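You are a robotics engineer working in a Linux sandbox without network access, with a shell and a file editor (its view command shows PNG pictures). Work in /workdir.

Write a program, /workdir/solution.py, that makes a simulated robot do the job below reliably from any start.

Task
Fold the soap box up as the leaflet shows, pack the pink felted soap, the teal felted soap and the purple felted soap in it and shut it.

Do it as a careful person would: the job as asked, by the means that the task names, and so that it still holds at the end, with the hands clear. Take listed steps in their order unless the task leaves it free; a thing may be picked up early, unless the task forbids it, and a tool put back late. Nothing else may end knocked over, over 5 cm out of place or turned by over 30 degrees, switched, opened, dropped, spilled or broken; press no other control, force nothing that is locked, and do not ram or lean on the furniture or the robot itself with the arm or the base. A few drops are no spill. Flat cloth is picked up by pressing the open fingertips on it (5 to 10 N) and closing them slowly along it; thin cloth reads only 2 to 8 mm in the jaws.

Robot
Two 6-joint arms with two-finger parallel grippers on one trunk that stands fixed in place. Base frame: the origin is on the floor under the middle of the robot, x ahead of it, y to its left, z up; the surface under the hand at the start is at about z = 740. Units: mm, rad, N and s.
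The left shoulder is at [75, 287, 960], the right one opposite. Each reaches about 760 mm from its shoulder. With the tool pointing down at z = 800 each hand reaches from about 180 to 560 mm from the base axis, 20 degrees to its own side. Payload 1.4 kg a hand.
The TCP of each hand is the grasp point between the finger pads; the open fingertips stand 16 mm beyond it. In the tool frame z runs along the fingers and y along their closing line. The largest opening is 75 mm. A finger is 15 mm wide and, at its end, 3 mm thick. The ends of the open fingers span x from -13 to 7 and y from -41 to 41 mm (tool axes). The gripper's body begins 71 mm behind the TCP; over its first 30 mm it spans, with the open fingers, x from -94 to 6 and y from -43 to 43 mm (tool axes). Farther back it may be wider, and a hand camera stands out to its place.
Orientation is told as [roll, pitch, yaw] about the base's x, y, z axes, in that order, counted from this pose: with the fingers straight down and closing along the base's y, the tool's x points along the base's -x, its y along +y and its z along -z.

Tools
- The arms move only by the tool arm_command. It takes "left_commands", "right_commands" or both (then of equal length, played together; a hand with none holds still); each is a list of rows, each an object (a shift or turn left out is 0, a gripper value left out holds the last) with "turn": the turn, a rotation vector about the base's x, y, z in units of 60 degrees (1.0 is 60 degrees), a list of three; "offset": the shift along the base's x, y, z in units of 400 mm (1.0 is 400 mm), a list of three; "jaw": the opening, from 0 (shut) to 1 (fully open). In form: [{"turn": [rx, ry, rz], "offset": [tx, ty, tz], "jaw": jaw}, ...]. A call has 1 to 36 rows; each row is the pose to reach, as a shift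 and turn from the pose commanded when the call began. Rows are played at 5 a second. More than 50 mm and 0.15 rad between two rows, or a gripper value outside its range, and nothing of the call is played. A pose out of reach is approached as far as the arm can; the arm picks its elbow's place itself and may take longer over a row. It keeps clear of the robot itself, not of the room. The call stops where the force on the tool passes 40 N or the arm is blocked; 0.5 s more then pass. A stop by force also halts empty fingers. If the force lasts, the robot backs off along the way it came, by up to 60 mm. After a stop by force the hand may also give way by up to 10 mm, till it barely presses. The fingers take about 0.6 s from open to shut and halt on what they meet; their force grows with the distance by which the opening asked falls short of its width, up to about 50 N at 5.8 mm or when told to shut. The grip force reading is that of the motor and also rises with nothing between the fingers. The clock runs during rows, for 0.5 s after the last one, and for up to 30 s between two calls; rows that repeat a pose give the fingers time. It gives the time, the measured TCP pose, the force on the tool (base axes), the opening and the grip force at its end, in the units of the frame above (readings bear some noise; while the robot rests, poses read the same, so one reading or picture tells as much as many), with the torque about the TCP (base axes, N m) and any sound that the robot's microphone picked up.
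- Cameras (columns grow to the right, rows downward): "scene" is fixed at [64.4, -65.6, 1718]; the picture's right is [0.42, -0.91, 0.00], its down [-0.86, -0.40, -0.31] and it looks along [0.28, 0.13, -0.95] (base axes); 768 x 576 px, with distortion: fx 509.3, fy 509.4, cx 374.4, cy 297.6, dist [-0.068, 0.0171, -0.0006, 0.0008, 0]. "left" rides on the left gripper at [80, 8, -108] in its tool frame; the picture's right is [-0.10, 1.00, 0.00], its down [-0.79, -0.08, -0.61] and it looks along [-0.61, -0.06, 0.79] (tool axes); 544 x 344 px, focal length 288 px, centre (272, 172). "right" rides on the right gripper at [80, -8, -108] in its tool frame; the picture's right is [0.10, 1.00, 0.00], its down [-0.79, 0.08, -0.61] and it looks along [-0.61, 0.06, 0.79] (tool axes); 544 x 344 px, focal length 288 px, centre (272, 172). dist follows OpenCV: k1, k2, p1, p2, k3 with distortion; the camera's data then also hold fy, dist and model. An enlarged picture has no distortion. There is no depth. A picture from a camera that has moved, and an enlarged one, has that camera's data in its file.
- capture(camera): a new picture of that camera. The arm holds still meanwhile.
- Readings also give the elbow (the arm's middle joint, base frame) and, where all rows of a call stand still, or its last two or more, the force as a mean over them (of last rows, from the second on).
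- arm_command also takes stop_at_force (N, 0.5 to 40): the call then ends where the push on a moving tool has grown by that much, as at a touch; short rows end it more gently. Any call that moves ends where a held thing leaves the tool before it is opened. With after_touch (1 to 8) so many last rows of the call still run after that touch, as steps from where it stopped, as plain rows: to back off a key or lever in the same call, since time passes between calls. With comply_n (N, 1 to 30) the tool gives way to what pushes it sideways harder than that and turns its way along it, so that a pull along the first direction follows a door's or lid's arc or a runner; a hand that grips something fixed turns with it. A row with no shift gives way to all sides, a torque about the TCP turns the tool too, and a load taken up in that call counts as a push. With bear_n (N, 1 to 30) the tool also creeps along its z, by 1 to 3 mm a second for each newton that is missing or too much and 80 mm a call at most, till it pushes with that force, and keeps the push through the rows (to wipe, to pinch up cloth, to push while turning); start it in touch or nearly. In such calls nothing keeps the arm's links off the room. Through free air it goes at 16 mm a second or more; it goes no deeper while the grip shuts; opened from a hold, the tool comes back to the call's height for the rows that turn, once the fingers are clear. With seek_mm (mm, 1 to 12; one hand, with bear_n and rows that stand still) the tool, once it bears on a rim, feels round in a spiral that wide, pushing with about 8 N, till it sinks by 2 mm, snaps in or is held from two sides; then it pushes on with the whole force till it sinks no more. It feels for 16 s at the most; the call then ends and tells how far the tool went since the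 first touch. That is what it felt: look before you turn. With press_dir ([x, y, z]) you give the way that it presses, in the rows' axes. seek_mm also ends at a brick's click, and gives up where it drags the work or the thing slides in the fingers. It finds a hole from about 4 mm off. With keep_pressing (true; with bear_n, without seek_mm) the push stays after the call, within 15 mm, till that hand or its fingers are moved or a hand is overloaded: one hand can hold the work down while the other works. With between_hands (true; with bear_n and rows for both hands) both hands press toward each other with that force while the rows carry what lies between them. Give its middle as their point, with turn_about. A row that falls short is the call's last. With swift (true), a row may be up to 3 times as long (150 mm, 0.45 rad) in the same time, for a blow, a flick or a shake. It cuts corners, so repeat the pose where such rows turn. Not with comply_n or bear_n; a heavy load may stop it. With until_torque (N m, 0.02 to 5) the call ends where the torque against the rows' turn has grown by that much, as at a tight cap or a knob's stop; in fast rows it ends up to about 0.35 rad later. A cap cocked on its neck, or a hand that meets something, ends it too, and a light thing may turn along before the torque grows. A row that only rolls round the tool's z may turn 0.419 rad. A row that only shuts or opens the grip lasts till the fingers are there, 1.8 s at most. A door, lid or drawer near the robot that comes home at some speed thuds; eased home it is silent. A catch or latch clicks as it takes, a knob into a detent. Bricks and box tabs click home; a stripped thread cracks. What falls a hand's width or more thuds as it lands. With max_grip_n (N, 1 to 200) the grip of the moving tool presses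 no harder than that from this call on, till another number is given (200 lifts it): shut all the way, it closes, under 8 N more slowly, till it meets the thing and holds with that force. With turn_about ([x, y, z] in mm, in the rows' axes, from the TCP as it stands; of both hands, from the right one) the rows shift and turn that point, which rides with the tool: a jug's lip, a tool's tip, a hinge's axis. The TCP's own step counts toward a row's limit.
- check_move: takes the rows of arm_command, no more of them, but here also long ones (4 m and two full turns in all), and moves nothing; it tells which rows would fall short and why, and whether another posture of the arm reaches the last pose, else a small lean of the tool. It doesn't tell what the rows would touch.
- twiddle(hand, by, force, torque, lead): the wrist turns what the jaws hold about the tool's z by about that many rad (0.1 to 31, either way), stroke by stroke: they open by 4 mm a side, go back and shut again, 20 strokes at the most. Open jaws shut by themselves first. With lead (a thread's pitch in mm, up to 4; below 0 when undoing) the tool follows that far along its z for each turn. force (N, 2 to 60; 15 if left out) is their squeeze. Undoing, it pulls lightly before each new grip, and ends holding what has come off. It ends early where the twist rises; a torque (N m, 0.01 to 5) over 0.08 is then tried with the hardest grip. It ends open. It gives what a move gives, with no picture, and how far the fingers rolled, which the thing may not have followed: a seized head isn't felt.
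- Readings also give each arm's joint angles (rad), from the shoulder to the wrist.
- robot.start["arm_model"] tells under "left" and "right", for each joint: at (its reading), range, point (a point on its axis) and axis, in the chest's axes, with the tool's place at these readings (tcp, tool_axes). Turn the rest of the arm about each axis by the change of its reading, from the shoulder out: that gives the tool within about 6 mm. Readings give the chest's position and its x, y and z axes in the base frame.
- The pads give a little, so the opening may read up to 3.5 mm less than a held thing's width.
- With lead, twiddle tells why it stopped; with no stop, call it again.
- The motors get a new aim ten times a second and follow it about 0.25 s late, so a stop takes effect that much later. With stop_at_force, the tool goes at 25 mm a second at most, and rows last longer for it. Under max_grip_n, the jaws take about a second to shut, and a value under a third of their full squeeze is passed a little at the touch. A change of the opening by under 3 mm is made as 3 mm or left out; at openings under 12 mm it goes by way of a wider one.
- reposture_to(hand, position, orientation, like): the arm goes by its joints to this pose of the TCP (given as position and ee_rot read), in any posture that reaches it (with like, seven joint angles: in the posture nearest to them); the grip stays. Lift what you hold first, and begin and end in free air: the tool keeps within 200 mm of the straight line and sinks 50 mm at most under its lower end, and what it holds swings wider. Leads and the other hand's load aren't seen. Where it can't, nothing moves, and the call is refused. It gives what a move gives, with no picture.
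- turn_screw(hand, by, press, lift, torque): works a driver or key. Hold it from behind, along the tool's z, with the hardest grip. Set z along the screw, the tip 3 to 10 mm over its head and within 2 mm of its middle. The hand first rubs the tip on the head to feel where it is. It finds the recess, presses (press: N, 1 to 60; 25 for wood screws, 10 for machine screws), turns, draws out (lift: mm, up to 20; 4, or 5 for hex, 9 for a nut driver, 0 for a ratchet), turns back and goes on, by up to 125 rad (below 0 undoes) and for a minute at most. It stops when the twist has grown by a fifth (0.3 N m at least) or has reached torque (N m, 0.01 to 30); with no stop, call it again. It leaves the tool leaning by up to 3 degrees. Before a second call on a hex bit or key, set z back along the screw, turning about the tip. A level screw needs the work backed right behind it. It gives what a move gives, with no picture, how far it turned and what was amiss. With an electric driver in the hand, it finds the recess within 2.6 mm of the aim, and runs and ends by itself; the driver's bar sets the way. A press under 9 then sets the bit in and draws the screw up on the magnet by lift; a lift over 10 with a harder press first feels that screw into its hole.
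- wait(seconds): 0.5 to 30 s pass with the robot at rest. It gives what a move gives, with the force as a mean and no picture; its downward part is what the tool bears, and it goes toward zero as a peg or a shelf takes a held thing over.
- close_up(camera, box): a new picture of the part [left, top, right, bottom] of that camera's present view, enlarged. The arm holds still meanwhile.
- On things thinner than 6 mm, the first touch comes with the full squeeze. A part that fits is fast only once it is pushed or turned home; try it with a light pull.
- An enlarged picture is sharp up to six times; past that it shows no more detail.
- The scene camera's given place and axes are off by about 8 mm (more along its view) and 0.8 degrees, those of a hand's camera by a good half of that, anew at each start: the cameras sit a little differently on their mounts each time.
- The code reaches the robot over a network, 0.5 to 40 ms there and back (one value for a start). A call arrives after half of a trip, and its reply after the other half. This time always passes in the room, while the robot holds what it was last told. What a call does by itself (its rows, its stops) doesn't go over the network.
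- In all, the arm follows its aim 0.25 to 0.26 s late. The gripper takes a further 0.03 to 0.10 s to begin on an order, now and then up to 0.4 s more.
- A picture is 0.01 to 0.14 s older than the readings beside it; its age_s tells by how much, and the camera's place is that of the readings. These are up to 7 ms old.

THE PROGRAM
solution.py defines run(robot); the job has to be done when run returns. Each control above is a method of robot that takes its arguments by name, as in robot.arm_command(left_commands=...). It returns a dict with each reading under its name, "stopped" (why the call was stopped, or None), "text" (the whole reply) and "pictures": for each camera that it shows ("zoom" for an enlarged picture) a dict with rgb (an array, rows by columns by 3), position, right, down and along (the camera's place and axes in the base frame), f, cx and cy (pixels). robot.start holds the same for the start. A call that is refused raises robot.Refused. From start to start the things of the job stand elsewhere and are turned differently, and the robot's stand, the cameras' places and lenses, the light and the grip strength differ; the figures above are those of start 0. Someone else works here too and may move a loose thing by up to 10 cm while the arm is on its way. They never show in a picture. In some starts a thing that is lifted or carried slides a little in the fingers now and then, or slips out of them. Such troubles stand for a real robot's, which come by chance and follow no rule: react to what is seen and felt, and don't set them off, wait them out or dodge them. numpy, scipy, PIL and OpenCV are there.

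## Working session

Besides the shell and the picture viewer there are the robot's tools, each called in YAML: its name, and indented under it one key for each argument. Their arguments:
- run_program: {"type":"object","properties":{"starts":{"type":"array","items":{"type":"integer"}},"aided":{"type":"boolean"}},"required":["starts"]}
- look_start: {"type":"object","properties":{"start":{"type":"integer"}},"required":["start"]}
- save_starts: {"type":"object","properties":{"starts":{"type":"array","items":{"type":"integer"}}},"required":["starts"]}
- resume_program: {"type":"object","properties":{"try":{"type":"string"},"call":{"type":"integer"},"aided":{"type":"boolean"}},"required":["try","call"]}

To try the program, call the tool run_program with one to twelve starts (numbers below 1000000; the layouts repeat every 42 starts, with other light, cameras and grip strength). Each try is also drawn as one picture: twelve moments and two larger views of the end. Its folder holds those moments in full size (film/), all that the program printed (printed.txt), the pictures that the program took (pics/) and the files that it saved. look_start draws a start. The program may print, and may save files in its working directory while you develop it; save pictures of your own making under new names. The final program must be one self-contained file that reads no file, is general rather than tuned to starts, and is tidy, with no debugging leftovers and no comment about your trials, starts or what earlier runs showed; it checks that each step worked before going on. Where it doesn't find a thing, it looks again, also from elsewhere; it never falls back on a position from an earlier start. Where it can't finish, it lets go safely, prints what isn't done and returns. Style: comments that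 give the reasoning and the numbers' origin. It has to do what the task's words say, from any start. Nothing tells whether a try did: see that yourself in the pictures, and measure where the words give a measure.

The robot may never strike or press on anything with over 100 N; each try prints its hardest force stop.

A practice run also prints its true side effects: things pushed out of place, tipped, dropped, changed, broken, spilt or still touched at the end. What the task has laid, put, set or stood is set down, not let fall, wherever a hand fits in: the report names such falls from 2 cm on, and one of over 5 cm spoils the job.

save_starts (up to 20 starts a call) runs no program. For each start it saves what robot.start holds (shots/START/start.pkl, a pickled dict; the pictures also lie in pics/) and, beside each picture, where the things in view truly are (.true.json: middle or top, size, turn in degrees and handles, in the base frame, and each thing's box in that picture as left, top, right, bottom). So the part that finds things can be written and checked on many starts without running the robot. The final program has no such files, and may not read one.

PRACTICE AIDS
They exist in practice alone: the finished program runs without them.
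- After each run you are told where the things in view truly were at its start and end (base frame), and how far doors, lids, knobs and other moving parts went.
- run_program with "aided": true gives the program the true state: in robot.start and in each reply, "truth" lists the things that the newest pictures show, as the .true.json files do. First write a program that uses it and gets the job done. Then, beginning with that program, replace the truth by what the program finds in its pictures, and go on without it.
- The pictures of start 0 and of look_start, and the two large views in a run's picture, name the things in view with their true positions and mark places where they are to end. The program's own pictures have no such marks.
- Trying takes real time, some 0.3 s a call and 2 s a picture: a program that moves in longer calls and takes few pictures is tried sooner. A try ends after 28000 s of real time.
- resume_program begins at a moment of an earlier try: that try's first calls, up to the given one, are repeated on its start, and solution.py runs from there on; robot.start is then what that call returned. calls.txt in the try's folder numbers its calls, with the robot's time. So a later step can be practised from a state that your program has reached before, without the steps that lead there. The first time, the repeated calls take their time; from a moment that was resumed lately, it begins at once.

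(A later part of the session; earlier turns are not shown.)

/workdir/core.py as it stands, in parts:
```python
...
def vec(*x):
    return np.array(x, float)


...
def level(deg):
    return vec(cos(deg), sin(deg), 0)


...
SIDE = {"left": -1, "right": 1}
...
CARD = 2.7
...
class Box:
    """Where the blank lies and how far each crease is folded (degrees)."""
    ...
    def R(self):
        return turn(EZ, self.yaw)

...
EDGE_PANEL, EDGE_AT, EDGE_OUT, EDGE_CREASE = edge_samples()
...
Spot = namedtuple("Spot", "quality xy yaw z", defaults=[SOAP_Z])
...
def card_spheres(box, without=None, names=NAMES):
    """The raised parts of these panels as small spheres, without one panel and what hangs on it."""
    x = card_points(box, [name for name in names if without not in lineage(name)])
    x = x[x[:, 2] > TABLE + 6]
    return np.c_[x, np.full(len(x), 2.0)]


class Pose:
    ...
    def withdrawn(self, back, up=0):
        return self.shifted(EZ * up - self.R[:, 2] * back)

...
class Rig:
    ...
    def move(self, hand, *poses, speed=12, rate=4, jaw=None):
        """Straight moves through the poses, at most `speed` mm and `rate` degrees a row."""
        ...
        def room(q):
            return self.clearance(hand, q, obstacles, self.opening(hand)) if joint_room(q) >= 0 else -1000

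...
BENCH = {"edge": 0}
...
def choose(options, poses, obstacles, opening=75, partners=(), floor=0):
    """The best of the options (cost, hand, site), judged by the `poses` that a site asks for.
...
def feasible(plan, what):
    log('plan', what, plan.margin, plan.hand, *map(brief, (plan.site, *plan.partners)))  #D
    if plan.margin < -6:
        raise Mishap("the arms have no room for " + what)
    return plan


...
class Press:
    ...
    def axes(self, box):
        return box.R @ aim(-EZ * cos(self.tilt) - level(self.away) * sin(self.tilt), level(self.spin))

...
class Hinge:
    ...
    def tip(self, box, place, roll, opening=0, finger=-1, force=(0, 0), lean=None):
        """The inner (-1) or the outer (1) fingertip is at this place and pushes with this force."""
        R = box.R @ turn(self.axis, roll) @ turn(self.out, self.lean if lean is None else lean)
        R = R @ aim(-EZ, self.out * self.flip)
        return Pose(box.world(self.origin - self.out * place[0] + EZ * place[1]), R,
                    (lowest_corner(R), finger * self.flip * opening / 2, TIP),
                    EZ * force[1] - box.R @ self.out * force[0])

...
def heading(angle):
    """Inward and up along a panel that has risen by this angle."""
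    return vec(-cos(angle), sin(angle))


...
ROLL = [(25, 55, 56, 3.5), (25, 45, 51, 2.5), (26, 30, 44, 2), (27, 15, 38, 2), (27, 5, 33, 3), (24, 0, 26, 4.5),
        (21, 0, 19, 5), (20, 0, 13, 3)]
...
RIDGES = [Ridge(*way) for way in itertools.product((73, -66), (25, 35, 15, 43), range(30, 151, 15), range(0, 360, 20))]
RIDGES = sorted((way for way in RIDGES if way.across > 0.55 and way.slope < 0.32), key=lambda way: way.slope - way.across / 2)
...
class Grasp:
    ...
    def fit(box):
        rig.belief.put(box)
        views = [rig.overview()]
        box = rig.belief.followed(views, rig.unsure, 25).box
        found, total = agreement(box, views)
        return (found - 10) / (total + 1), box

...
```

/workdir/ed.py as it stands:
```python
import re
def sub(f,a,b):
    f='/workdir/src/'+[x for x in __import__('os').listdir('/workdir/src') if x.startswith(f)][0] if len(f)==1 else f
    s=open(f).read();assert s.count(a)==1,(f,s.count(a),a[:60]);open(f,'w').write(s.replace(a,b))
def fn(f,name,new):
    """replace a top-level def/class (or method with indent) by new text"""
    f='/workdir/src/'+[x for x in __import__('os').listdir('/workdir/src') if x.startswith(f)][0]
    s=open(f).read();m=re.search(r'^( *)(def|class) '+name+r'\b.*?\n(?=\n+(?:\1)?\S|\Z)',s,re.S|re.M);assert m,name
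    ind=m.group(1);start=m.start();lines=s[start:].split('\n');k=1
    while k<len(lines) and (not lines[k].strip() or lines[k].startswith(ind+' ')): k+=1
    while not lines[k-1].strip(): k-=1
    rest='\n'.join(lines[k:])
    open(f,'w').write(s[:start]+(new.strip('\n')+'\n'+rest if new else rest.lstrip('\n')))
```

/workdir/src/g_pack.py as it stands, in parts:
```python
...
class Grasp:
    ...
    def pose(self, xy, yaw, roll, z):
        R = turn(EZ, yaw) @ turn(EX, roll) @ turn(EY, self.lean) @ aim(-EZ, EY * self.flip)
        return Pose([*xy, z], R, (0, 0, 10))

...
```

```bash
cd /workdir && grep -v "#D$" src/f_fold.py
```

```text
# ---------------------------------------------------------------- what all steps share

def hover(rig, hand, pose, mm=20):
    """Brings one hand over its work and the other out of sight, and looks; not again if it has just done so."""
    goal = rig.goal[hand]
    if rig.fresh != hand or np.linalg.norm(goal.x - pose.x) > 25 or np.linalg.norm(rotvec(goal.R @ pose.R.T)) > 0.2:
        rig.park(OTHER[hand])
        rig.travel(hand, pose, jaw=75)
        rig.observe(hand, mm=mm)
        rig.fresh = hand


def look_again(rig, hand, place, unsure):
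    """Judges these creases anew, from a viewpoint in which the fingers hide less."""
    if poses := viewpoints(rig, hand, place):
        rig.travel(hand, poses[len(poses) // 2])
        rig.unsure = unsure
        rig.observe(hand)


def draw_out(rig, hand, opening=None, back=30, up=25):
    """Opens the fingers, takes the load off the arm and draws them out."""
    rig.holding.pop(hand, None)
    if opening is not None:
        rig.grip(hand, opening)
    here = rig.pose(hand)
    ends = [here.withdrawn(back, up), here.withdrawn(back + up), here.withdrawn(0, back + up), here.withdrawn(back / 2, up / 2)]
    rig.move(hand, here, max(ends, key=lambda end: min(joint_room(end.joints(hand)), 0)), speed=15)


def hold_down(rig, hand, way, press=18):
    """The blank weighs less than its creases push with: the other hand has to keep it on the table."""
    box = rig.box
    rig.travel(hand, way.pose(box, up=50), jaw=0)
    rig.move(hand, way.pose(box, up=8))
    rig.settle(hand)
    rig.move(hand, way.pose(box), way.pose(box, 4), way.pose(box, press), speed=5)
    rig.feel(hand)
    rig.holding[hand] = rig.goal[hand]


def pinch(rig, hand):
    """Shuts the fingers on the card, which then reads 2 mm thick."""
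    if not 0.8 < rig.grip(hand, 0, rows=5) < 8:
        raise Mishap("the fingers have missed the card")


def clamp(rig, hand, way):
    """Comes down astride a side wall and pinches it. Packed soaps lie 26 mm from the wall."""
    rig.move(hand, way.pose(rig.box, up=35), jaw=28 if rig.seated else 44)
    rig.move(hand, way.pose(rig.box))
    rig.settle(hand, 1.5)
    pinch(rig, hand)


def between(low, high):
    return np.arange(low, high + 1, 3.0)


# ---------------------------------------------------------------- making room

def overhang(box):
    """By how much the box stands out too far over the bench's edge.

    The base and the lid may by 22 mm. Of the flat blank the lid's middle has to lie on the bench, and so has
    the place 25 mm before the near wall, for the finger that prises it.
    """
    if max(box.angles["near"], box.angles["far"]) < 60:
        before = 25 + WALL * (box.angles["near"] < 25)
        return BENCH["edge"] - box.world([(-HALF - before, 0, 0), (-30, 215, 0)])[:, 0].min()
    return BENCH["edge"] - 22 - box.world([(-HALF, -HALF, 0), (-HALF, HALF, 0), (-82, 297, 0)])[:, 0].min()


def part_way(a, b, f):
    return Box(a.xy + (b.xy - a.xy) * f, a.yaw + (b.yaw - a.yaw) * f, a.angles)


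def drag(rig, target, side):
    """Pinches a side wall and draws the box along by it, 3 mm lifted."""
    def poses(way):
        return [way.pose(box, up=up) for box in (rig.box, target) for up in (0, 80)]

    options = [(cost, hand, Clamp(hinge)) for cost, hand, hinge in hinges(side, HANDS, (0, -30, 30))]
    obstacles = np.vstack([rig.fixtures, card_spheres(rig.box, side), card_spheres(target, side)])
    _, hand, way, _ = feasible(choose(options, poses, obstacles, 44), "moving the box")
    hover(rig, hand, way.pose(rig.box, up=90))
    box = rig.box
    clamp(rig, hand, way)
    rig.move(hand, *(way.pose(part_way(box, target, f), up=3) for f in np.linspace(0, 1, 5)), speed=8, rate=2)
    rig.settle(hand, 1.5)
    rig.move(hand, way.pose(target))
    rig.belief.put(target)
    rig.unsure[side,] = box.angles[side] + between(-3, 6)
    draw_out(rig, hand, 28 if rig.seated else 44, 0, 80)


def slide(rig, target):
    """Presses on the flat blank and slides it: the table holds it with 0.37 of the press, the fingers with 0.6."""
    def poses(way):
        pull = 3.7 * unit([*(target.xy - rig.box.xy), 0])
        return [way.pose(rig.box, up=110), way.pose(rig.box, 10, 0, pull), way.pose(target, 10, 0, pull)]

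    options = [(way.tilt / 4, hand, way) for hand in HANDS
               for way in presses([(0, 0, CARD), (-45, 0, CARD), (0, 215, CARD)], (0, 14, 28), range(90, 271, 45))]
    _, hand, way, _ = feasible(choose(options, poses, np.vstack([rig.fixtures, card_spheres(rig.box)]), 0), "moving the blank")
    hover(rig, hand, poses(way)[0])
    hold_down(rig, hand, way, 10)
    rig.move(hand, *poses(way)[1:], way.pose(target, 10), speed=6)
    moved = rig.pose(hand, rig.goal[hand].at).x - way.pose(rig.box).x
    rig.belief.put(Box(rig.box.xy + moved[:2], rig.box.yaw, rig.box.angles))
    draw_out(rig, hand, back=40)


def best_place(rig, margin, top, yaws):
    """A free place that the box can be slid to and whose margin is better than `top`, or None."""
    box, room = rig.box, free_bench(rig.look("scene"), rig.box, rig.bare)
    least, best, tried = min(room(card_points(box)).min() - 4, 20), None, []
    # Both arms work best on a box that lies square, a little to the left.
    scale = vec(1, 1.6, 0.3)
    for p in sorted(itertools.product(range(310, 560, 15), range(20, 290, 15), yaws),
                    key=lambda p: np.linalg.norm((vec(*p) - [385, 125, -4]) / scale)):
        place = Box(p[:2], p[2], box.angles)
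        # The neighbours of a bad place are no better.
        if overhang(place) > 0 or any(np.linalg.norm((other - p) / scale) < min(-m, 26) for other, m in tried):
            continue
        if all(room(card_points(part_way(box, place, f))).min() >= (20 if f == 1 else least) for f in (1, 0.75, 0.5, 0.25)):
            tried.append((vec(*p), margin(place, rig.fixtures)))
            if tried[-1][1] > top + 3:
                best, top = place, tried[-1][1]
            if top > 6 or len(tried) > 70:
                break
    return best


def make_room(rig, margin):
    """Moves the box to a free place where the arms have room for a step, if it is not at such a place."""
    def spare(box, fixtures):
        """A step that has gone wrong gets more room."""
        return margin(box, fixtures) - min(3 * rig.attempt, 9)

    for _ in range(2):
        box, home = rig.box, rig.home
        sides = [side for side in ("near", "far") if box.angles[side] > 60]
        top = min(spare(box, rig.fixtures), 15 - overhang(box) if sides else 1)
        # Once there is a wall to take it by, the box is kept near the best place that has been found.
        strayed = sides and (home is None or np.linalg.norm(box.xy - home.xy) > 35 or abs(box.yaw - home.yaw) > 9)
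        if top > 0 and not strayed:
            return
        rig.park()
        rig.observe()
        box, best = rig.box, best_place(rig, spare, min(top, 0), range(-24, 25, 4) if sides else [box.yaw])
        if sides:
            rig.home = best or box
        if best is None or (np.linalg.norm(best.xy - box.xy) < 8 and abs(best.yaw - box.yaw) < 2):
            return
        drag(rig, best, sides[0]) if sides else slide(rig, best)
        rig.park()
        rig.observe(mm=25)


# ---------------------------------------------------------------- folding a panel up from the table

ALONGS = (dict.fromkeys(("near", "far"), (0, -30, 30, -60, 60)) | dict.fromkeys(("near wing", "far wing"), (215, 200, 235))
          | dict.fromkeys(("top", "flap"), (0, -15, 15)))


def prise(rig, hand, hinge):
    """One fingertip presses beside the crease; the other grips the free edge, and the hand rolls it up.

    Only friction lifts the edge. That takes a grip of 11 N, which the inner tip holds under a press of 22 N.
    The edge may slip off, so the crease is given time to set on the way: the next stroke reaches deeper.
    """
    box = rig.box
    reach = hinge.edge(box)[0]
    wide, near = reach + 22, reach + 14
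    rig.move(hand, hinge.pose(box, 15, 9, -3, wide), speed=10, jaw=wide)
    rig.settle(hand)
    rig.move(hand, *(hinge.pose(box, 15, 2.5, -3, wide, press, 0.3) for press in (0, 4)), speed=4)
    rig.feel(hand)
    rig.grip(hand, near, rows=2)
    rig.move(hand, hinge.pose(box, 11, 2.5, -3, near, 4, 0.3), hinge.pose(box, 11, 2.5, -3, near, 22, 0.2, 3), speed=5)
    rig.feel(hand)
    opening = rig.grip(hand, 0, 11, 5)
    for roll in np.minimum((8, 14, 21, 28, 35), hinge.roll):
        if rig.opening(hand) < reach - 10:
            break
        rig.move(hand, hinge.pose(box, max(opening - reach - 1, 3), 2.5 + roll / 25, roll, opening, 22, 0, 3), rate=1.5, speed=8)
        rig.feel(hand)
        rig.wait(2.5)
    rig.move(hand, rig.pose(hand, rig.goal[hand].at), speed=20, rate=10)
    rig.grip(hand, reach + 14)
    rig.move(hand, hinge.pose(box, 6, 8, 14, reach + 14), rate=5)
    draw_out(rig, hand)


def stand_up(rig, hand, hinge):
    """Closes on a prised panel close to its crease, which stands it up; returns how high the tips then are."""
    box = rig.box
    opening = min(hinge.edge(box)[0] + 25, 75)
    rig.move(hand, hinge.pose(box, 10, 9, -5, opening), speed=10, jaw=opening)
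    rig.settle(hand)
    rig.move(hand, hinge.pose(box, 9, 4, -5, opening, 2), speed=4)
    jaws = np.linspace(opening, 12, 8)[1:]
    rig.follow(hand, [hinge.pose(box, 3 + 6 * w / opening, 4 + 6 * (1 - w / opening), -5, w, 2) for w in jaws], jaws)
    pinch(rig, hand)
    return float(np.clip(hinge.felt(rig, hand)[1], 4, 40))


def bend(rig, hand, hinge, height, roll):
    """Rolls a pinched panel over its crease, holds it there and brings it back upright."""
    def at(angle, press=2.5):
        return hinge.pose(rig.box, height * sin(angle) + 1.4 * cos(angle), height * cos(angle), angle, 2.5, press)

    rig.move(hand, *map(at, np.linspace(0, roll, 4)), speed=8)
    rig.wait(4)
    rig.move(hand, at(roll / 2, 2), at(0, 1), rate=6)


def overbend(rig, hand, hinge):
    bend(rig, hand, hinge, stand_up(rig, hand, hinge), hinge.roll + 3)
    draw_out(rig, hand, 56)


def flattening(hinge, box, goal):
    """Where the inner tip stands, and the hand's roll for each opening as the outer tip takes a panel to `goal`.

    The outer tip creeps toward the crease on its way. Its friction then pushes down; the other way round,
    it would push the inner tip off its place.
    """
    width = hinge.end[1]
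    inward = min(width + 4, 65 - hinge.edge(box)[0])
    tips = np.array([vec(0, CARD / 2) + width * np.interp(a, [72, 160], [0.8, 0.62]) * heading(a) + 1.5 * heading(a - 90)
                     for a in np.linspace(goal, 72, 30)]) - [inward, 4]
    widths, rolls = np.linalg.norm(tips, axis=1), np.degrees(np.arctan2(tips[:, 1], -tips[:, 0]))
    # The jaws take steps of 3 mm.
    jaws = np.linspace(75, widths[0], int((75 - widths[0]) / 3.05) + 1)
    return inward, jaws, np.interp(jaws, widths, rolls)


def flatten(rig, hand, hinge, goal):
    """One fingertip stands well inside the crease; the other, rolled up above it, draws the panel in and down."""
    box, press = rig.box, 22
    inward, jaws, rolls = flattening(hinge, box, goal)
    shares = np.linspace(0, 1, len(jaws)) ** 2
    poses = [hinge.pose(box, inward, 4, roll, w, press, share / 2, 1 + share) for w, roll, share in zip(jaws, rolls, shares)]
    rig.move(hand, hinge.pose(box, inward, hinge.end[1] + 15, 4, 75), hinge.pose(box, inward, 9, 4, 75), speed=10)
    rig.settle(hand)
    rig.move(hand, *(hinge.pose(box, inward, 2.5, 4, 75, f) for f in (0, 4, press)), speed=4)
    rig.feel(hand)
    for pose in (rig.goal[hand].toward(poses[0], 0.5), poses[0]):
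        rig.move(hand, pose, rate=3)
        rig.feel(hand)
    # The jaws are a row ahead of the arm.
    rig.follow(hand, poses[1:] + poses[-1:] * 3, np.r_[jaws, [jaws[-1]] * 2])
    rig.wait(10)
    rig.follow(hand, [pose.pushing(-EZ * 14) for pose in poses[::-1]], jaws[::-1])
    rig.move(hand, hinge.pose(box, inward, 5, 15, 75), jaw=75)
    draw_out(rig, hand)


def plan_stroke(box, fixtures, name, stroke, plain=False, futile=Counter()):
    """A `plain` stroke is made with the full roll and no lean.

    A finger that has been `futile` gives way to another, and a short roll to the full one.
    """
    def poses(hinge):
        inward = hinge.end[1] + 4
        ends = {prise: [(10, 2, -3, 64, 22, 0.2, 3), (8, 4, hinge.roll, 56, 22, 0, 3)],
                overbend: [(10, 4, -5, 64, 3), (8, 8, hinge.roll + 3, 0, 2.5)],
                flatten: [(inward, 2, 4, 75, 22), (inward, 4, 28, 75, 22, 0, 1), (inward, 4, 37, 42, 22, 0.2, 2)]}
        return [hinge.pose(box, *end) for end in ends[stroke]] + [hinge.above(box)]

    # A leaning fingertip meets the flat card's edge with its corner and rides over it.
    leans = (0,) if plain else (0, 7, -7) if stroke is prise else LEANS
    options = hinges(name, HANDS, ALONGS[name], leans, (35,) if plain or stroke is flatten else (35, 27, 20))
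    misses = {finger: futile[(name, stroke.__name__, *finger)] for finger in itertools.product(HANDS, (1, -1))}
    options = [(cost + 9 * bool(stroke is prise and hinge.lean) + 4 * misses[hand, hinge.flip]
                + 4 * (hinge.roll < 35) * min(sum(misses.values()), 3), hand, hinge) for cost, hand, hinge in options]
    return choose(options, poses, np.vstack([fixtures, card_spheres(box, name)]))


def work_panel(rig, name, stroke, *arguments):
    """Looks, makes one stroke and looks at what it has done."""
    make_room(rig, lambda box, fixtures: plan_stroke(box, fixtures, name, stroke).margin)
    _, hand, hinge, _ = feasible(plan_stroke(rig.box, rig.fixtures, name, stroke, futile=rig.futile), "the " + name)
    finger = name, stroke.__name__, hand, hinge.flip
    rig.futile[finger] += 1
    hover(rig, hand, hinge.above(rig.box))
    angle = rig.box.angles[name]
    rig.unsure[name,] = between(0, max(angle, 25) + 33 if stroke is prise else 105)
    for ear in (name + " front ear", name + " back ear"):
        # The ears of a flattened wall meet the card below and are bent outward.
        if ear in PANELS and stroke is flatten:
            rig.unsure[ear,] = between(-45, 9)
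    stroke(rig, hand, hinge, *arguments)
    hover(rig, hand, hinge.above(rig.box))
    rig.futile[finger] -= rig.box.angles[name] > angle + 4


def prise_up(rig, name, angle):
    """Prises until the panel's edge stands high enough for a finger to get under it."""
    misses = 0
    while (before := rig.box.angles[name]) < angle - misses:
        if misses == 4:
            raise Mishap("the " + name + " panel does not come off the table")
        work_panel(rig, name, prise)
        misses += rig.box.angles[name] < before + 3


def fold_upright(rig, name):
    """Makes a side wall or a wing stay near a right angle. Near 60 degrees, flattening would meet it edge on."""
    # A wing has to lean in a little to find its way into the box. The front wall draws the sides up by their ears.
    goals, enough = ([170, 165, 160], 86) if "wing" in name else ([156, 152], 81)
< truncated lines 316-382 >
...und. The other hand holds its wall: tilting inward, it would jam the ear on the card below."""
    # The back wall would jam on an ear that stands out. A front ear has to spring against its wall,
    # or the inner wall comes down on top of it.
    goal, enough = (137, 72) if "front" in name else (160, 84)
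    for extra in (0, 8, 16):
        if rig.box.angles[name] > enough:
            return
        make_room(rig, lambda box, fixtures: plan_ear(box, fixtures, name).margin)
        _, hand, sweep, (holder,) = feasible(plan_ear(rig.box, rig.fixtures, name), "the " + name)
        hover(rig, hand, sweep.above(rig.box, min(rig.box.angles[name], 0)))
        box, other, start = rig.box, OTHER[hand], rig.box.angles[name]
        rig.unsure = unsure = {(PANELS[name][0],): between(78, 96), (name,): between(-45, 108)}
        rig.travel(other, holder.pose(box, up=50), jaw=44)
        clamp(rig, other, holder)
        rig.move(other, holder.pose(box, 10), speed=5)
        rig.holding[other] = rig.goal[other]
        rig.move(hand, sweep.above(box, start), jaw=0)
        rig.move(hand, sweep.behind(box, start, clear=16), speed=15)
        rig.settle(hand, 2)
        rig.move(hand, *(sweep.behind(box, a, max(a, 0) / 130) for a in np.linspace(start, goal + extra, 14)), speed=8)
        rig.wait(6)
        rig.move(hand, *(sweep.behind(box, a) for a in (140, 110, 80, 60)), sweep.above(box, 60))
        rig.move(other, rig.pose(other))
        draw_out(rig, other, 30, 30, 30)
        hover(rig, hand, sweep.above(rig.box, 0))
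        if rig.box.angles[name] < enough:
            look_again(rig, hand, rig.box.world(sweep.spot), unsure)
    if rig.box.angles[name] < enough - 6:
        raise Mishap("the " + name + " does not stay in")


# ---------------------------------------------------------------- the front wall

FRONT = ("front", "top", "inner")
# How the three creases may stand: prised, pinched or carried, sprung back from the slots, or locked.
FRONT_STATES = ([(0, top, 0) for top in between(0, 45)] + [(front, 12, 18) for front in between(0, 72)]
                + [(front, top, 2 * top) for front in between(39, 69) for top in range(16, 45, 5)]
                + [(front, 90, 90) for front in np.arange(84, 97, 1.5)])
# The outer fingertip's height on the wall, the hand's roll outward, the opening and the push inward, as the
# inner finger takes the inner wall over the top and down. While that passes the ears the push is light:
# each degree that the wall leans in swings them in by eight.
ROLL = [(25, 55, 56, 3.5), (25, 45, 51, 2.5), (26, 30, 44, 2), (27, 15, 38, 2), (27, 5, 33, 3), (24, 0, 26, 4.5),
        (21, 0, 19, 5), (20, 0, 13, 3)]
LOCKED = dict.fromkeys(FRONT + ("near", "far", "near front ear", "far front ear"), 90)


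def carry_front(hinge, box, depth, count=20):
    """The pinched inner wall stays upright while it draws the front wall up."""
    return [hinge.tip(box, vec(0, CARD / 2 + depth) + WALL * heading(a) + 7 * heading(a / 2 + 45), 0, 0, 0,
                      heading(a + 90) * min(a / 10, 3)) for a in np.linspace(0, 85, count)]


def on_front(hinge, box, height, roll, opening, force=(0, 0), outside=1.4):
    """The outer fingertip is on the standing front wall, or that far outside it."""
    return hinge.tip(box, (-outside, height), -roll, opening, 1, force)


class Ridge(Press):
    """The middle of the fingertips' 14 mm edge presses on the front wall's top, near one of its ends."""

    def __init__(self, u, tilt, away, twist):
        super().__init__((u, -81, 53), tilt, away, away + twist)
        _, self.across, self.slope = abs(self.axes(Box((0, 0), 0))[:, 0])

    def pose(self, box, press=0, up=0):
        return Pose(box.world(self.spot) + EZ * up, self.axes(box), force=-EZ * press)


# The top is 7 mm wide. An edge that lies nearly level across it meets its highest line and stays on it.
RIDGES = [Ridge(*way) for way in itertools.product((73, -66), (25, 35, 15, 43), range(30, 151, 15), range(0, 360, 20))]
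RIDGES = sorted((way for way in RIDGES if way.across > 0.55 and way.slope < 0.32), key=lambda way: way.slope - way.across / 2)


def plan_front(box, fixtures):
    def poses(hinge):
        return ([hinge.above(box), *carry_front(hinge, box, 25, 3), on_front(hinge, box, *ROLL[0][:3], outside=88)]
                + [on_front(hinge, box, *stage[:3], (4, -7)) for stage in (ROLL[0], ROLL[3], (8, 0, 10))])

    ridge = Partner("left", box.changed(LOCKED), fixtures, RIDGES, 28, NAMES[1:], slice(-1, None))
    return choose(hinges("front", ["right"], leans=(24, -24, 32, -32, 15, -15)), poses, fixtures, 50,
                  [base_holder("left", box, fixtures), ridge], 22)


def raise_front(rig, hinge):
    poses = carry_front(hinge, rig.box, max(stand_up(rig, "right", Hinge("top", 0, hinge.flip, hinge.lean)) - 8, 0))
    rig.move("right", *poses)
    rig.wait(5)
    rig.move("right", *poses[:10:-1], poses[11].pushing())
    draw_out(rig, "right", 30, 60, 0)


def roll_front(rig, hinge):
    """The outer finger pushes the wall up against the ears; the inner one comes over and closes on it.

    Returns whether the inner wall has got down past the ears. One that is creased from an earlier try
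    would go down before them, so then the outer finger first stands the wall up by itself.
    """
    box, wall, more, down, creased = rig.box, -1.4, 0, 3, "inner" in rig.flattened

    def stand(height, roll, opening, push, short=0):
        return on_front(hinge, box, height, roll, opening, (push, -down * bool(push)), short - wall)

    start = stand(*ROLL[0][:3], 0, 87)
    rig.travel("right", start.withdrawn(15, 15), jaw=75 if creased else ROLL[0][2])
    rig.move("right", start, speed=8)
    if creased:
        rig.move("right", *(hinge.tip(box, 35 * heading(a) + 1.4 * heading(a - 90), -ROLL[0][1], 75, 1, push * heading(a + 90))
                            for a, push in ((45, 0), (55, 1.5), (70, 2.5), (90, 3))), speed=6)
        rig.move("right", stand(*ROLL[0]), jaw=ROLL[0][2], speed=5)
    # The wrist gives 6 mm to a newton and the tip rises as it does: aimed short of the wall, it would go over the top.
    for k in range(3):
        if k or not creased:
            rig.move("right", stand(*ROLL[0][:3], 0, 22), stand(*ROLL[0]), speed=8)
        short = hinge.felt(rig, "right", 1)[0] - wall
        wall = np.clip(wall + short * (short > -2), -5, 10)
        if short < 4:
            break
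    for height, roll, opening, push in ROLL[1:]:
        for _ in range(4):
            pose = stand(height, roll, opening, push + more)
            rig.move("right", pose, jaw=opening, rate=3, speed=6)
            inward, up = hinge.felt(rig, "right", 1)
            # The card lifts the hand, and the wall may lean out: both are answered in the next move.
            down = np.clip(-rig.push("right", pose.at)[2], 3, 12 if roll else 16)
            more += inward < wall - 4 and more < 3
            if up < height + 7 and inward > wall - 4:
                break
        if up > 42:
            return False
        if roll < 10:
            rig.flattened.add("inner")
    rig.grip("right", 0, 12, 6)
    # Without the holder, a level push would slide the box away.
    rig.move("right", rig.pose("right", pose.at).pushing(-EZ * 5))
    return rig.opening("right") < 14


def lock_front(rig, ridge):
    """A light grip holds the tabs over their slots, and a press on the wall's top sends them in.

    A hard grip draws the tabs to the slots more surely, but it holds the top up. They click when the top
    is still 10 degrees short, so one more press follows with the grip off.
    """
    def at(press, up=0):
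        pose = ridge.pose(rig.box, press, up)
        return pose.shifted(rig.box.R @ EY * aside, pose.force)

    aside, missed = 0, True
    for press in (22, 28, 28, 28, 28, 28):
        last = rig.clicked
        if missed:
            # The roll shifts the box, and the left arm errs in its own way in this posture.
            draw_out(rig, "left", back=40)
            rig.travel("left", at(0, 45))
            rig.belief.angles |= LOCKED if last else dict(zip(FRONT, (90, 52, 120)))
            rig.unsure, unsure = {}, rig.unsure
            with contextlib.suppress(Mishap):
                rig.observe("left", mm=12)
            rig.unsure = unsure
        # Fingers that slide off the top land hard enough to stop the call.
        with contextlib.suppress(Mishap):
            rig.move("left", at(0, 10))
            rig.settle("left")
            rig.move("left", at(2), at(press), speed=4)
            for opening, force in ((0, 30), (13, 12), (0, 10)):
                if not rig.clicked and rig.box.local(rig.pose("left").x)[2] > 44:
                    rig.grip("right", opening, force, 5)
            if rig.clicked:
                rig.grip("right", 16, rows=5)
        _, across, up = rig.box.local(rig.pose("left").x) - ridge.spot
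        missed = up < (-10 if rig.clicked else -5) or abs(across - aside) > 5
        if missed:
            aside -= np.clip(across - aside, -3, 3)
            if not rig.clicked:
                rig.grip("right", 0, 10, 5)
        else:
            rig.move("left", rig.pose("left"), at(0, 10), speed=6)
        if last and up > -10 or not rig.clicked and rig.opening("right") > 14:
            return


def fold_front(rig):
    """The tabs may also stand on the base and hold by friction: only their click tells that they are in."""
    for _ in range(5):
        if rig.box.angles["top"] > 70 and rig.clicked:
            rig.belief.angles |= LOCKED
            return
        if rig.box.angles["front"] < 15:
            prise_up(rig, "top", 23)
        make_room(rig, lambda box, fixtures: plan_front(box, fixtures).margin)
        _, hand, hinge, (holder, ridge) = feasible(plan_front(rig.box, rig.fixtures), "the front wall")
        # The wrist is bent far for the roll, and its errors in that posture show only in a look from there.
        low = on_front(hinge, rig.box, 85, 50, 75, outside=115)
        if joint_room(q := low.joints(hand)) > 0.03 and rig.clearance(hand, q, rig.obstacles(hand)) > 12:
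            hover(rig, hand, low)
        hover(rig, hand, hinge.above(rig.box))
        hold_down(rig, "left", holder)
        rig.unsure[FRONT] = FRONT_STATES
        if rig.box.angles["front"] < 25:
            raise_front(rig, hinge)
            rig.belief.angles |= dict(zip(FRONT, (40, 12, 18)))
        if roll_front(rig, hinge):
            lock_front(rig, ridge)
        rig.belief.angles |= LOCKED if rig.clicked else dict.fromkeys(FRONT, 90)
        # A wall that is not locked springs back as the jaws open, and would push the box away.
        draw_out(rig, "right", 30 if rig.clicked else 60, 60, 0)
        draw_out(rig, "left", back=40)
        hover(rig, hand, hinge.above(rig.box), 30)
    raise Mishap("the tabs do not stay in their slots")


# ---------------------------------------------------------------- the back wall and the lid

LID = 163.5
BACK = ("back", "lid")


def by_flap(hinge, box, depth, back, lid, roll, force=0):
    """The fingers pinch the flap `depth` mm from its crease, with the back wall and the lid at these angles."""
    place = vec(WALL + LID, CARD / 2) + WALL * heading(back) + LID * heading(back + lid) + depth * heading(90 + roll)
    return hinge.tip(box, place, roll, 0, 0, heading(back + lid + 90) * force)


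def lid_arc(hinge, box, depth, end, force, count):
    """From the table to `end`: the back wall's angle, the lid's and the hand's roll."""
    return [by_flap(hinge, box, depth, *angles, force * min(angles[0] / 20, 1))
            for angles in np.linspace((0, 0, 0), end, count)]


def plan_lift(box, fixtures, ends, bent, floor=CARD):
    """The left hand lifts the lid to the first of the `ends` that it can; the right one holds the box."""
    def poses(site):
        hinge, end = site
        return [hinge.above(box), by_flap(hinge, box, 10, 0, 0, bent), *lid_arc(hinge, box, 10, end, 1.2, 5)]

    options = [(cost + 3 * k, hand, (hinge, end)) for cost, hand, hinge in hinges("flap", ["left"])
               for k, end in enumerate(ends)]
    return choose(options, poses, fixtures, 30, [base_holder("right", box, fixtures, floor)])


def plan_back(box, fixtures):
    return plan_lift(box, fixtures, [(90, 22, 15), (88, 10, 10), (80, 10, 10)], 0)


def fold_back(rig):
    """Carries the back wall up by the lid's flap, to crease it, and lays the lid down again for its wings."""
    prise_up(rig, "flap", 22)
    make_room(rig, lambda box, fixtures: plan_back(box, fixtures).margin)
    _, hand, (hinge, end), (holder,) = feasible(plan_back(rig.box, rig.fixtures), "the back wall")
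    hover(rig, hand, hinge.above(rig.box))
    hold_down(rig, "right", holder)
    rig.unsure = {BACK: [(a, a / 4) for a in between(3, 60)], ("flap",): between(9, 84)}
    poses = lid_arc(hinge, rig.box, stand_up(rig, hand, hinge) - 1, end, 1.2, 30)
    rig.move(hand, *poses, speed=20)
    rig.wait(3)
    if rig.opening(hand) < 0.8:
        raise Mishap("the flap has slipped from the fingers")
    rig.move(hand, *(pose.pushing(-0.3 * pose.force) for pose in poses[::-1]), speed=20)
    # Laid flat, the crease springs back by about 5 degrees.
    rig.belief.angles |= {"back": 5.5, "lid": -1}
    del rig.unsure[BACK]
    draw_out(rig, hand, 56)
    draw_out(rig, "right", back=40)
    hover(rig, hand, hinge.above(rig.box))


def plan_flap(box, fixtures, floor=CARD):
    # The hand rolls with the lid, so that the flap keeps its 72 degrees.
    return plan_lift(box, fixtures, [(back, back / 8, back * 9 / 8 - 18) for back in (75, 65, 55)], 40, floor)


def lid_height(box):
    return box.point("lid", 0, 297)[2]


def fold_flap(rig, floor=CARD):
    """Bends the flap in and lifts the lid by it, so that it stays high enough for a finger to get under it.

    The flap is left at about 74 degrees: its spring against the front wall is what keeps the lid shut.
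    """
    for _ in range(3):
        if lid_height(rig.box) > 22 and rig.box.angles["flap"] > 55:
            return
        prise_up(rig, "flap", 22)
        make_room(rig, room_to_finish)
        _, hand, (hinge, end), (holder,) = feasible(plan_flap(rig.box, rig.fixtures, floor), "the lid")
        hover(rig, hand, hinge.above(rig.box))
        hold_down(rig, "right", holder, 18 if floor < 5 else 10)
        rig.unsure = {BACK: [(a, lid) for a in between(0, 60) for lid in (a / 8, a / 2)], ("flap",): between(30, 90)}
        height = stand_up(rig, hand, hinge)
        bend(rig, hand, hinge, height, 40)
        rig.belief.angles["flap"] = 74
        poses = lid_arc(hinge, rig.box, height - 1, end, 0.8, 16)
        rig.move(hand, *poses, speed=20)
        rig.wait(6)
        rig.move(hand, *poses[:6:-1], poses[6].pushing(), speed=20)
        draw_out(rig, hand, 40, 50, 0)
        draw_out(rig, "right", back=40)
        rig.park()
        rig.observe()
    if lid_height(rig.box) < 18:
        raise Mishap("the lid does not stay off the table")
```

```bash
cd /workdir && ls runs | sed 's/.*start//' | sort -n | uniq | tr '\n' ' '; echo; ls shots | sort -n | tr '\n' ' '; echo; awk 'length>125{print FNR": "$0}' solution.py; cat m.py
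```

```text
0 1 2 3 4 5 6 7 8 9 10 11 12 13 14 15 16 17 18 19 20 23 24 25 27 28 29 33 34 37 41 43 51 53 55 58 60 61 62 63 64 68 69 223 228 238 239 240 241 242 245 246 248 249 250 
0 1 2 3 4 5 6 7 8 9 10 11 12 13 14 15 16 17 18 19 20 21 22 23 24 25 26 27 28 29 30 31 32 33 34 35 36 37 38 39 40 41 100 101 102 103 104 105 106 107 108 109 110 111 112 113 114 115 116 117 118 119 120 121 122 123 124 125 126 127 128 129 130 131 132 133 134 135 136 137 138 139 140 141 142 143 144 145 146 147 148 149 150 151 152 153 154 155 156 157 158 159 
367:     return np.einsum("nij,nj->ni", R[:, :, :2], EDGE_AT) + face * CARD / 2 + t, np.einsum("nij,nj->ni", R[:, :, :2], EDGE_OUT), face
790:                 best = Spot(fit.max(), self.corner + self.step * vec(*np.unravel_index(fit.argmax(), fit.shape)), yaw, self.z)
1018:                     self.reading = self.robot.arm_command(**{h + "_commands": [{"offset": [0, 0, k / 80]} for k in range(7)]})
1490:     ends = [here.withdrawn(back, up), here.withdrawn(back + up), here.withdrawn(0, back + up), here.withdrawn(back / 2, up / 2)]
1568:     _, hand, way, _ = feasible(choose(options, poses, np.vstack([rig.fixtures, card_spheres(rig.box)]), 0), "moving the blank")
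1650:         rig.move(hand, hinge.pose(box, max(opening - reach - 1, 3), 2.5 + roll / 25, roll, opening, 22, 0, 3), rate=1.5, speed=8)
1834:     options = [(s.tilt / 10 + max(level(s.away) @ s.way(240), 0) * s.tilt / 5 + 2 - 2 * s.axes(Box((0, 0), 0))[:, 0] @ s.way(240),
1913: RIDGES = sorted((way for way in RIDGES if way.across > 0.55 and way.slope < 0.32), key=lambda way: way.slope - way.across / 2)
1949:         rig.move("right", *(hinge.tip(box, 35 * heading(a) + 1.4 * heading(a - 90), -ROLL[0][1], 75, 1, push * heading(a + 90))
2310:         places = [xy for xy in places if xy[0] > BENCH["edge"] + 70 and room(xy[None]) > 70 and cdist([xy], taken).min() > 105]
2680:          *((f"the {side} {end} ear", fold_ear, f"{side} {end} ear") for end in ("front", "back") for side in ("far", "near")),
import sys,glob,cv2,numpy as np
rows=[]
for d in sorted(glob.glob(f'runs/{sys.argv[1]}_start*')):
    z=sorted(glob.glob(d+'/pics/*zoom.png'),key=lambda f:int(f.split('/')[-1].split('_')[0]))
    ims=[]
    for f in (z[-4],z[-1]):
        im=cv2.imread(f);h,w=im.shape[:2];s=250/max(h,w);im=cv2.resize(im,None,fx=s,fy=s,interpolation=cv2.INTER_AREA)
        c=np.zeros((250,250,3),np.uint8);c[:im.shape[0],:im.shape[1]]=im[:250,:250];ims.append(c)
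    im=np.hstack(ims);cv2.putText(im,d.split('start')[1],(4,20),0,.7,(0,255,255),2);rows.append(im)
while len(rows)%3: rows.append(rows[0]*0)
cv2.imwrite('o.png',np.vstack([np.hstack(rows[i:i+3]) for i in range(0,len(rows),3)]))
```

```bash
cd /workdir && sed -n '362,368p;786,791p;1831,1837p;2306,2312p' solution.py
```

```text
def edge_places(box):
    """For each point of the panels' borders: its place, its outward normal and its panel's normal."""
    R, t = (np.array(part)[EDGE_PANEL] for part in zip(*box.placed().values()))
    face = R[:, :, 2]
    return np.einsum("nij,nj->ni", R[:, :, :2], EDGE_AT) + face * CARD / 2 + t, np.einsum("nij,nj->ni", R[:, :, :2], EDGE_OUT), face

            border = cv2.dilate(shape, ring) - shape
            fit = (cv2.filter2D(own, -1, shape / shape.sum(), borderType=cv2.BORDER_CONSTANT)
                   - cv2.filter2D(wrong, -1, border / border.sum()))
            if fit.max() > best.quality:
                best = Spot(fit.max(), self.corner + self.step * vec(*np.unravel_index(fit.argmax(), fit.shape)), yaw, self.z)
        return best

    sweeps = [Sweep(name, *way) for way in itertools.product((10, 22, 34, 44), range(0, 360, 45), range(0, 360, 30))]
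    # At the end the hand should lean away from the ear, and the fingers' straight edge should face it.
    options = [(s.tilt / 10 + max(level(s.away) @ s.way(240), 0) * s.tilt / 5 + 2 - 2 * s.axes(Box((0, 0), 0))[:, 0] @ s.way(240),
                hand, s) for s in sweeps if level(s.away)[1] * SIDE[hand] < 0.1]
    side, end = PANELS[name][0], SIDE[hand]
    clamps = [Clamp(Hinge(side, along * end, flip, lean * end * (1 if side == "near" else -1)))
            yield from SEATS[:0:-1]
        room = free_bench(rig.look("scene"), box, rig.bare)
        taken = np.vstack([card_points(box)[:, :2], *(other.xy for other in spots.values())])
        places = [vec(x, y) for x, y in itertools.product(range(330, 511, 45), range(-340, 1, 48))]
        places = [xy for xy in places if xy[0] > BENCH["edge"] + 70 and room(xy[None]) > 70 and cdist([xy], taken).min() > 105]
        for xy in sorted(places, key=lambda xy: np.linalg.norm(xy - [400, -130]))[:5]:
            yield from ((*box.local([*xy, 0])[:2], yaw) for yaw in (90, 45, 135, 0))
```

```bash
cd /workdir && sed -n 1,207p src/g_pack.py | grep -v "#D$"
```

```text
# ---------------------------------------------------------------- packing

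# Places (u, v, yaw) that leave room for the fingers between the soaps, and for wings and flap round them.
SEATS = [(0, 41, 0), (35, -29, 90), (-35, -29, 90)]


class Grasp:
    """Poses across a soap's short side. The hand leans along the soap; the fingers may roll a little across it."""

    def __init__(self, hand, flip, lean, rolls, turned):
        self.hand, self.flip, self.lean, self.rolls, self.turned = hand, flip, lean, rolls, turned

    def pose(self, xy, yaw, roll, z):
        R = turn(EZ, yaw) @ turn(EX, roll) @ turn(EY, self.lean) @ aim(-EZ, EY * self.flip)
        return Pose([*xy, z], R, (0, 0, 10))

    def take(self, spot, up=0):
        return self.pose(spot.xy, spot.yaw, self.rolls[0], spot.z + up)

    def put(self, box, seat, up=0):
        return self.pose(box.world([*seat[:2], 0])[:2], box.yaw + seat[2] + self.turned, self.rolls[1], SOAP_Z + up)


def plan_grasp(box, fixtures, spot, seat, hands=HANDS, misses=0):
    """A grasp that suits where a soap lies and its seat, or the one of them that is given.

    To a hand the soap may prove to lie nearer or farther than to the scene camera, the more so after `misses`.
    """
    def poses(grasp):
        ends = [grasp.put(box, seat)] if seat else []
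        if spot:
            slack = 10 + 10 * misses if spot.xy[0] > 330 else -6
            ends.append(grasp.take(spot).shifted(slack * unit([*(spot.xy - shoulder(grasp.hand)[:2]), 0])))
        return [pose for end in ends for pose in (end, end.shifted(EZ * 80), end.withdrawn(80))]

    options = [(abs(lean) / 6 + (abs(a) + abs(b)) / 3 + 4 * (hand == "left"), hand, Grasp(hand, flip, lean, (a, b), turned))
               for hand, flip, lean, a, b, turned in itertools.product(
                   hands, (1, -1), (0, 10, -10, 15, -15, 20, -20, 26, -26, 34, -34), (0, 8, -8), (0, 8, -8), (0, 180))]
    # The baskets on the bench are 50 mm high, the soaps on their tray 27.
    return choose(options, poses, np.vstack([fixtures, card_spheres(box)]), 62, floor=46 - 5 * misses)


def grasp_for(rig, colour, spot, seat):
    return plan_grasp(rig.box, rig.fixtures, spot, seat, misses=rig.futile[colour] % 4)


def locate_soaps(rig):
    """Looks for the soaps with the scene camera, then with the hands' cameras over the box and the bench."""
    rig.park()
    view, spots = rig.look("scene"), dict.fromkeys(SOAPS, Spot(0, None, 0))
    for x, y in [(330, -200), rig.box.xy, *itertools.product((560, 330), (-100, -380, 250)), (None, None)]:
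        spots = {colour: max(spot, spot_soap(view, colour), key=lambda s: s.quality) for colour, spot in spots.items()}
        if x is None or min(spot.quality for spot in spots.values()) > 0.5:
            break
        hand = "right" if y < 100 else "left"
        if poses := viewpoints(rig, hand, vec(x, y, TABLE)):
            rig.park(OTHER[hand])
            rig.travel(hand, poses[len(poses) // 2])
            view = rig.look(hand)
    for colour, spot in spots.items():
        if spot.quality < 0.36:
            raise Mishap("the " + colour + " soap is not to be seen")
    return spots


def look_at_soap(rig, hand, colour, spot):
    """The soap as the hand's camera has it, with the yaw that is nearest to the expected one."""
    found = find_soap(rig.look(hand), colour, spot.z, spot.xy)
    found = found._replace(yaw=spot.yaw + (found.yaw - spot.yaw + 90) % 180 - 90)
    return found


def draw_nearer(rig, colour, spot):
    """The shut fingers hook a soap that is too far for a grasp: pressed from above, it would take the tray along."""
    way, out = turn(EZ, spot.yaw) @ EY, vec(*spot.xy - shoulder("right")[:2], 0)
    way = way * np.sign(way @ out) if abs(way @ unit(out)) > 0.8 else unit(out)

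    def poses(site, at=spot):
        R = aim(way * sin(site[0]) - EZ * cos(site[0]), way * site[1])
        behind = Pose(vec(*at.xy, at.z - 1) + way * 38, R)
        # A grasp reaches 550 mm from the shoulder.
        return [behind.shifted(EZ * 60), behind.shifted(EZ * 24), behind, behind.shifted(way * min(525 - way @ out, -40))]

    options = [(tilt / 10, "right", (tilt, flip)) for tilt in (30, 37, 44, 51, 58) for flip in (1, -1)]
    site = feasible(choose(options, poses, rig.fixtures, 0), "the " + colour + " soap").site
    rig.travel("right", poses(site)[0], jaw=0)
    found = look_at_soap(rig, "right", colour, spot)
    if found.quality < 0.3 or np.linalg.norm(found.xy - spot.xy) > 30:
        return
    _, over, behind, end = poses(site, found)
    rig.move("right", over, speed=6)
    rig.settle("right", 1.5)
    rig.move("right", behind, end, speed=6)
    rig.move("right", end.shifted(way * 14 + EZ * 10), end.shifted(way * 14 + EZ * 50))


def set_down(rig, hand, pose):
    """Returns whether the soap was held to the end. Leaving along the fingers keeps it in the hand's picture."""
    rig.move(hand, pose.shifted(EZ * 10))
    rig.settle(hand, 1.5)
    rig.move(hand, pose.shifted(-EZ), speed=6)
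    kept = rig.opening(hand) > 35
    if kept:
        rig.grip(hand, 57)
    rig.move(hand, pose.withdrawn(80), speed=15)
    return kept


def move_soap(rig, colour, spot, seat):
    """Takes a soap to its seat; returns whether it is seen to lie there."""
    plan = grasp_for(rig, colour, spot, seat)
    rig.futile[colour] += 1
    _, hand, grasp, _ = feasible(plan, "the " + colour + " soap")
    rig.park(OTHER[hand])
    rig.travel(hand, grasp.take(spot).withdrawn(80), jaw=66)
    found = look_at_soap(rig, hand, colour, spot)
    if (found.quality < 0.3 or np.linalg.norm(found.xy - spot.xy) > 40 or abs(found.yaw - spot.yaw) > 25
            or ease(hand, [grasp.take(found, up) for up in (0, 80)], rig.fixtures)[0] < -6):
        return False
    rig.move(hand, grasp.take(found, 30))
    rig.settle(hand, 1.5)
    rig.move(hand, grasp.take(found), speed=8)
    # A finger that has landed on the soap stays up to 17 mm high. Felt gives: the gripped soap reads 46 to 48 mm.
    high = rig.pose(hand, (0, 0, 10)).x[2] - found.z
    if high > min(4 + 3 * rig.futile[colour], 15) or not 40 < rig.grip(hand, 0, 30, rows=6) < 56:
        draw_out(rig, hand, 66, 0, 70)
        return False
    rig.futile[colour] = 0
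    try:
        rig.move(hand, grasp.take(found, 80))
        if rig.opening(hand) > 35:
            rig.travel(hand, grasp.put(rig.box, seat, 80), carrying=True)
        if rig.opening(hand) < 35:
            return False
        rig.observe(hand)
        # The soap may have slid in the fingers. The flatter the camera looks, the more a slide down looks like one along.
        pose, here = grasp.put(rig.box, seat), rig.pose(hand, (0, 0, 10)).x
        held = look_at_soap(rig, hand, colour, Spot(0, here[:2], rig.box.yaw + seat[2], here[2]))
        length = turn(EZ, rig.box.yaw + seat[2]) @ EX
        slid = np.clip((held.xy - here[:2]) @ length[:2], -25, 25) * (held.quality > 0.45) * (pose.R[2] @ SIGHT) ** 2
        kept = set_down(rig, hand, pose.shifted(-length * slid))
    except Mishap:
        if 35 < rig.opening(hand) and rig.jaw[hand] == 0:
            rig.travel(hand, grasp.take(found, 80), carrying=True)
            set_down(rig, hand, grasp.take(found))
        raise
    placed = look_at_soap(rig, hand, colour, Spot(0, pose.x[:2], rig.box.yaw + seat[2]))
    return kept and placed.quality > 0.28 and np.linalg.norm(placed.xy - pose.x[:2]) < 13


def next_place(rig, colour, spots, seat):
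    """The seat; or, if no grasp suits both ends of the way, a place at which the grasp can be changed."""
    box, spot = rig.box, spots[colour]

    def margin(start, end):
        return grasp_for(rig, colour, start, end).margin

    def stops():
        if not rig.seated:
            yield from SEATS[:0:-1]
        room = free_bench(rig.look("scene"), box, rig.bare)
        taken = np.vstack([card_points(box)[:, :2], *(other.xy for other in spots.values())])
        places = [vec(x, y) for x, y in itertools.product(range(330, 511, 45), range(-340, 1, 48))]
        places = [xy for xy in places if xy[0] > BENCH["edge"] + 70 and room(xy[None]) > 70 and cdist([xy], taken).min() > 105]
        for xy in sorted(places, key=lambda xy: np.linalg.norm(xy - [400, -130]))[:5]:
            yield from ((*box.local([*xy, 0])[:2], yaw) for yaw in (90, 45, 135, 0))

    best, top = seat, margin(spot, seat)
    for stop in stops() if top < 4 else ():
        there = Spot(1, box.world([*stop[:2], 0])[:2], box.yaw + stop[2])
        if np.linalg.norm(there.xy - spot.xy) > 30 and (first := margin(spot, stop)) > top + 3:
            both = min(first, margin(there, seat)) - 3
            best, top = (stop, both) if both > top else (best, top)
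        if top >= 4:
            break
    return best


def pack(rig):
    """Nearest first, which clears the tray for sliding the farther ones; one that lies askew in the box before all."""
    def margin(colour, seat):
        return grasp_for(rig, colour, spots[colour], seat).margin

    last = None
    for _ in range(14):
        make_room(rig, room_to_finish)
        spots = locate_soaps(rig)
        in_box = {colour: abs(rig.box.local([*spot.xy, 0])[:2]).max() < 70 for colour, spot in spots.items()}
        rig.seated = {colour: seat for colour, seat in rig.seated.items() if in_box[colour]}
        if len(rig.seated) == len(SOAPS):
            return
        last = colour = min((colour for colour in SOAPS if colour not in rig.seated), key=lambda colour: (
            not in_box[colour], colour != last, np.linalg.norm(spots[colour].xy - shoulder("right")[:2])))
        if spots[colour].xy[0] > 500 and margin(colour, None) < 6:
            draw_nearer(rig, colour, spots[colour])
            continue
        free = [seat for seat in SEATS if seat not in rig.seated.values()]
        seat = free[0] if free[0] == SEATS[0] else max(free, key=lambda seat: min(margin(colour, seat), ENOUGH))
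        place = next_place(rig, colour, spots, seat)
        if move_soap(rig, colour, spots[colour], place) and place == seat:
            rig.seated[colour] = seat
    raise Mishap("the soaps will not go in")
```

```bash
cd /workdir && cat > e27.py <<'EOF'
from ed import *
sub('b','''    face = R[:, :, 2]
    return np.einsum("nij,nj->ni", R[:, :, :2], EDGE_AT) + face * CARD / 2 + t, np.einsum("nij,nj->ni", R[:, :, :2], EDGE_OUT), face
''','''    at, out = (np.einsum("nij,nj->ni", R[:, :, :2], flat) for flat in (EDGE_AT, EDGE_OUT))
    face = R[:, :, 2]
    return at + face * CARD / 2 + t, out, face
''')
sub('c','''                best = Spot(fit.max(), self.corner + self.step * vec(*np.unravel_index(fit.argmax(), fit.shape)), yaw, self.z)
''','''                cell = vec(*np.unravel_index(fit.argmax(), fit.shape))
                best = Spot(fit.max(), self.corner + self.step * cell, yaw, self.z)
''')
sub('d','''                    self.reading = self.robot.arm_command(**{h + "_commands": [{"offset": [0, 0, k / 80]} for k in range(7)]})
''','''                    lift = [{"offset": [0, 0, k / 80]} for k in range(7)]
                    self.reading = self.robot.arm_command(**{h + "_commands": lift})
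''')
sub('f','''    ends = [here.withdrawn(back, up), here.withdrawn(back + up), here.withdrawn(0, back + up), here.withdrawn(back / 2, up / 2)]
''','''    ends = [here.withdrawn(*way) for way in ((back, up), (back + up, 0), (0, back + up), (back / 2, up / 2))]
''')
sub('f','''    _, hand, way, _ = feasible(choose(options, poses, np.vstack([rig.fixtures, card_spheres(rig.box)]), 0), "moving the blank")
''','''    obstacles = np.vstack([rig.fixtures, card_spheres(rig.box)])
    _, hand, way, _ = feasible(choose(options, poses, obstacles, 0), "moving the blank")
''')
sub('f','''        rig.move(hand, hinge.pose(box, max(opening - reach - 1, 3), 2.5 + roll / 25, roll, opening, 22, 0, 3), rate=1.5, speed=8)
''','''        rolled = hinge.pose(box, max(opening - reach - 1, 3), 2.5 + roll / 25, roll, opening, 22, 0, 3)
        rig.move(hand, rolled, rate=1.5, speed=8)
''')
sub('f','''    options = [(s.tilt / 10 + max(level(s.away) @ s.way(240), 0) * s.tilt / 5 + 2 - 2 * s.axes(Box((0, 0), 0))[:, 0] @ s.way(240),
                hand, s) for s in sweeps if level(s.away)[1] * SIDE[hand] < 0.1]
''','''    options = [(s.tilt / 10 + max(level(s.away) @ s.way(240), 0) * s.tilt / 5
                + 2 - 2 * s.axes(Box((0, 0), 0))[:, 0] @ s.way(240), hand, s)
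               for s in sweeps if level(s.away)[1] * SIDE[hand] < 0.1]
''')
sub('f','''RIDGES = sorted((way for way in RIDGES if way.across > 0.55 and way.slope < 0.32), key=lambda way: way.slope - way.across / 2)
''','''RIDGES = sorted((way for way in RIDGES if way.across > 0.55 and way.slope < 0.32),
                key=lambda way: way.slope - way.across / 2)
''')
sub('f','''        rig.move("right", *(hinge.tip(box, 35 * heading(a) + 1.4 * heading(a - 90), -ROLL[0][1], 75, 1, push * heading(a + 90))
                            for a, push in ((45, 0), (55, 1.5), (70, 2.5), (90, 3))), speed=6)
''','''        arc = [hinge.tip(box, 35 * heading(a) + 1.4 * heading(a - 90), -ROLL[0][1], 75, 1, push * heading(a + 90))
               for a, push in ((45, 0), (55, 1.5), (70, 2.5), (90, 3))]
        rig.move("right", *arc, speed=6)
''')
sub('g','''        places = [xy for xy in places if xy[0] > BENCH["edge"] + 70 and room(xy[None]) > 70 and cdist([xy], taken).min() > 105]
''','''        places = [xy for xy in places
                  if xy[0] > BENCH["edge"] + 70 and room(xy[None]) > 70 and cdist([xy], taken).min() > 105]
''')
sub('g','''    found = found._replace(yaw=spot.yaw + (found.yaw - spot.yaw + 90) % 180 - 90)
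''','''    found = found._replace(yaw=spot.yaw + (found.yaw - spot.yaw + 90) % 180 - 90)  #D
''')
EOF
python3 e27.py; grep -n "def look_at_soap" -A8 src/g_pack.py
```

```text
69:def look_at_soap(rig, hand, colour, spot):
70-    """The soap as the hand's camera has it, with the yaw that is nearest to the expected one."""
71-    found = find_soap(rig.look(hand), colour, spot.z, spot.xy)
72-    found = found._replace(yaw=spot.yaw + (found.yaw - spot.yaw + 90) % 180 - 90)  #D
73-    log('  soap', colour, found.quality * 100, found.xy, found.yaw, 'expected', spot.xy, spot.yaw, [(t['centre'], t['yaw']) for n, t in rig.robot.new.items() if colour in n])  #D
74-    return found
75-
76-
77-def draw_nearer(rig, colour, spot):
```

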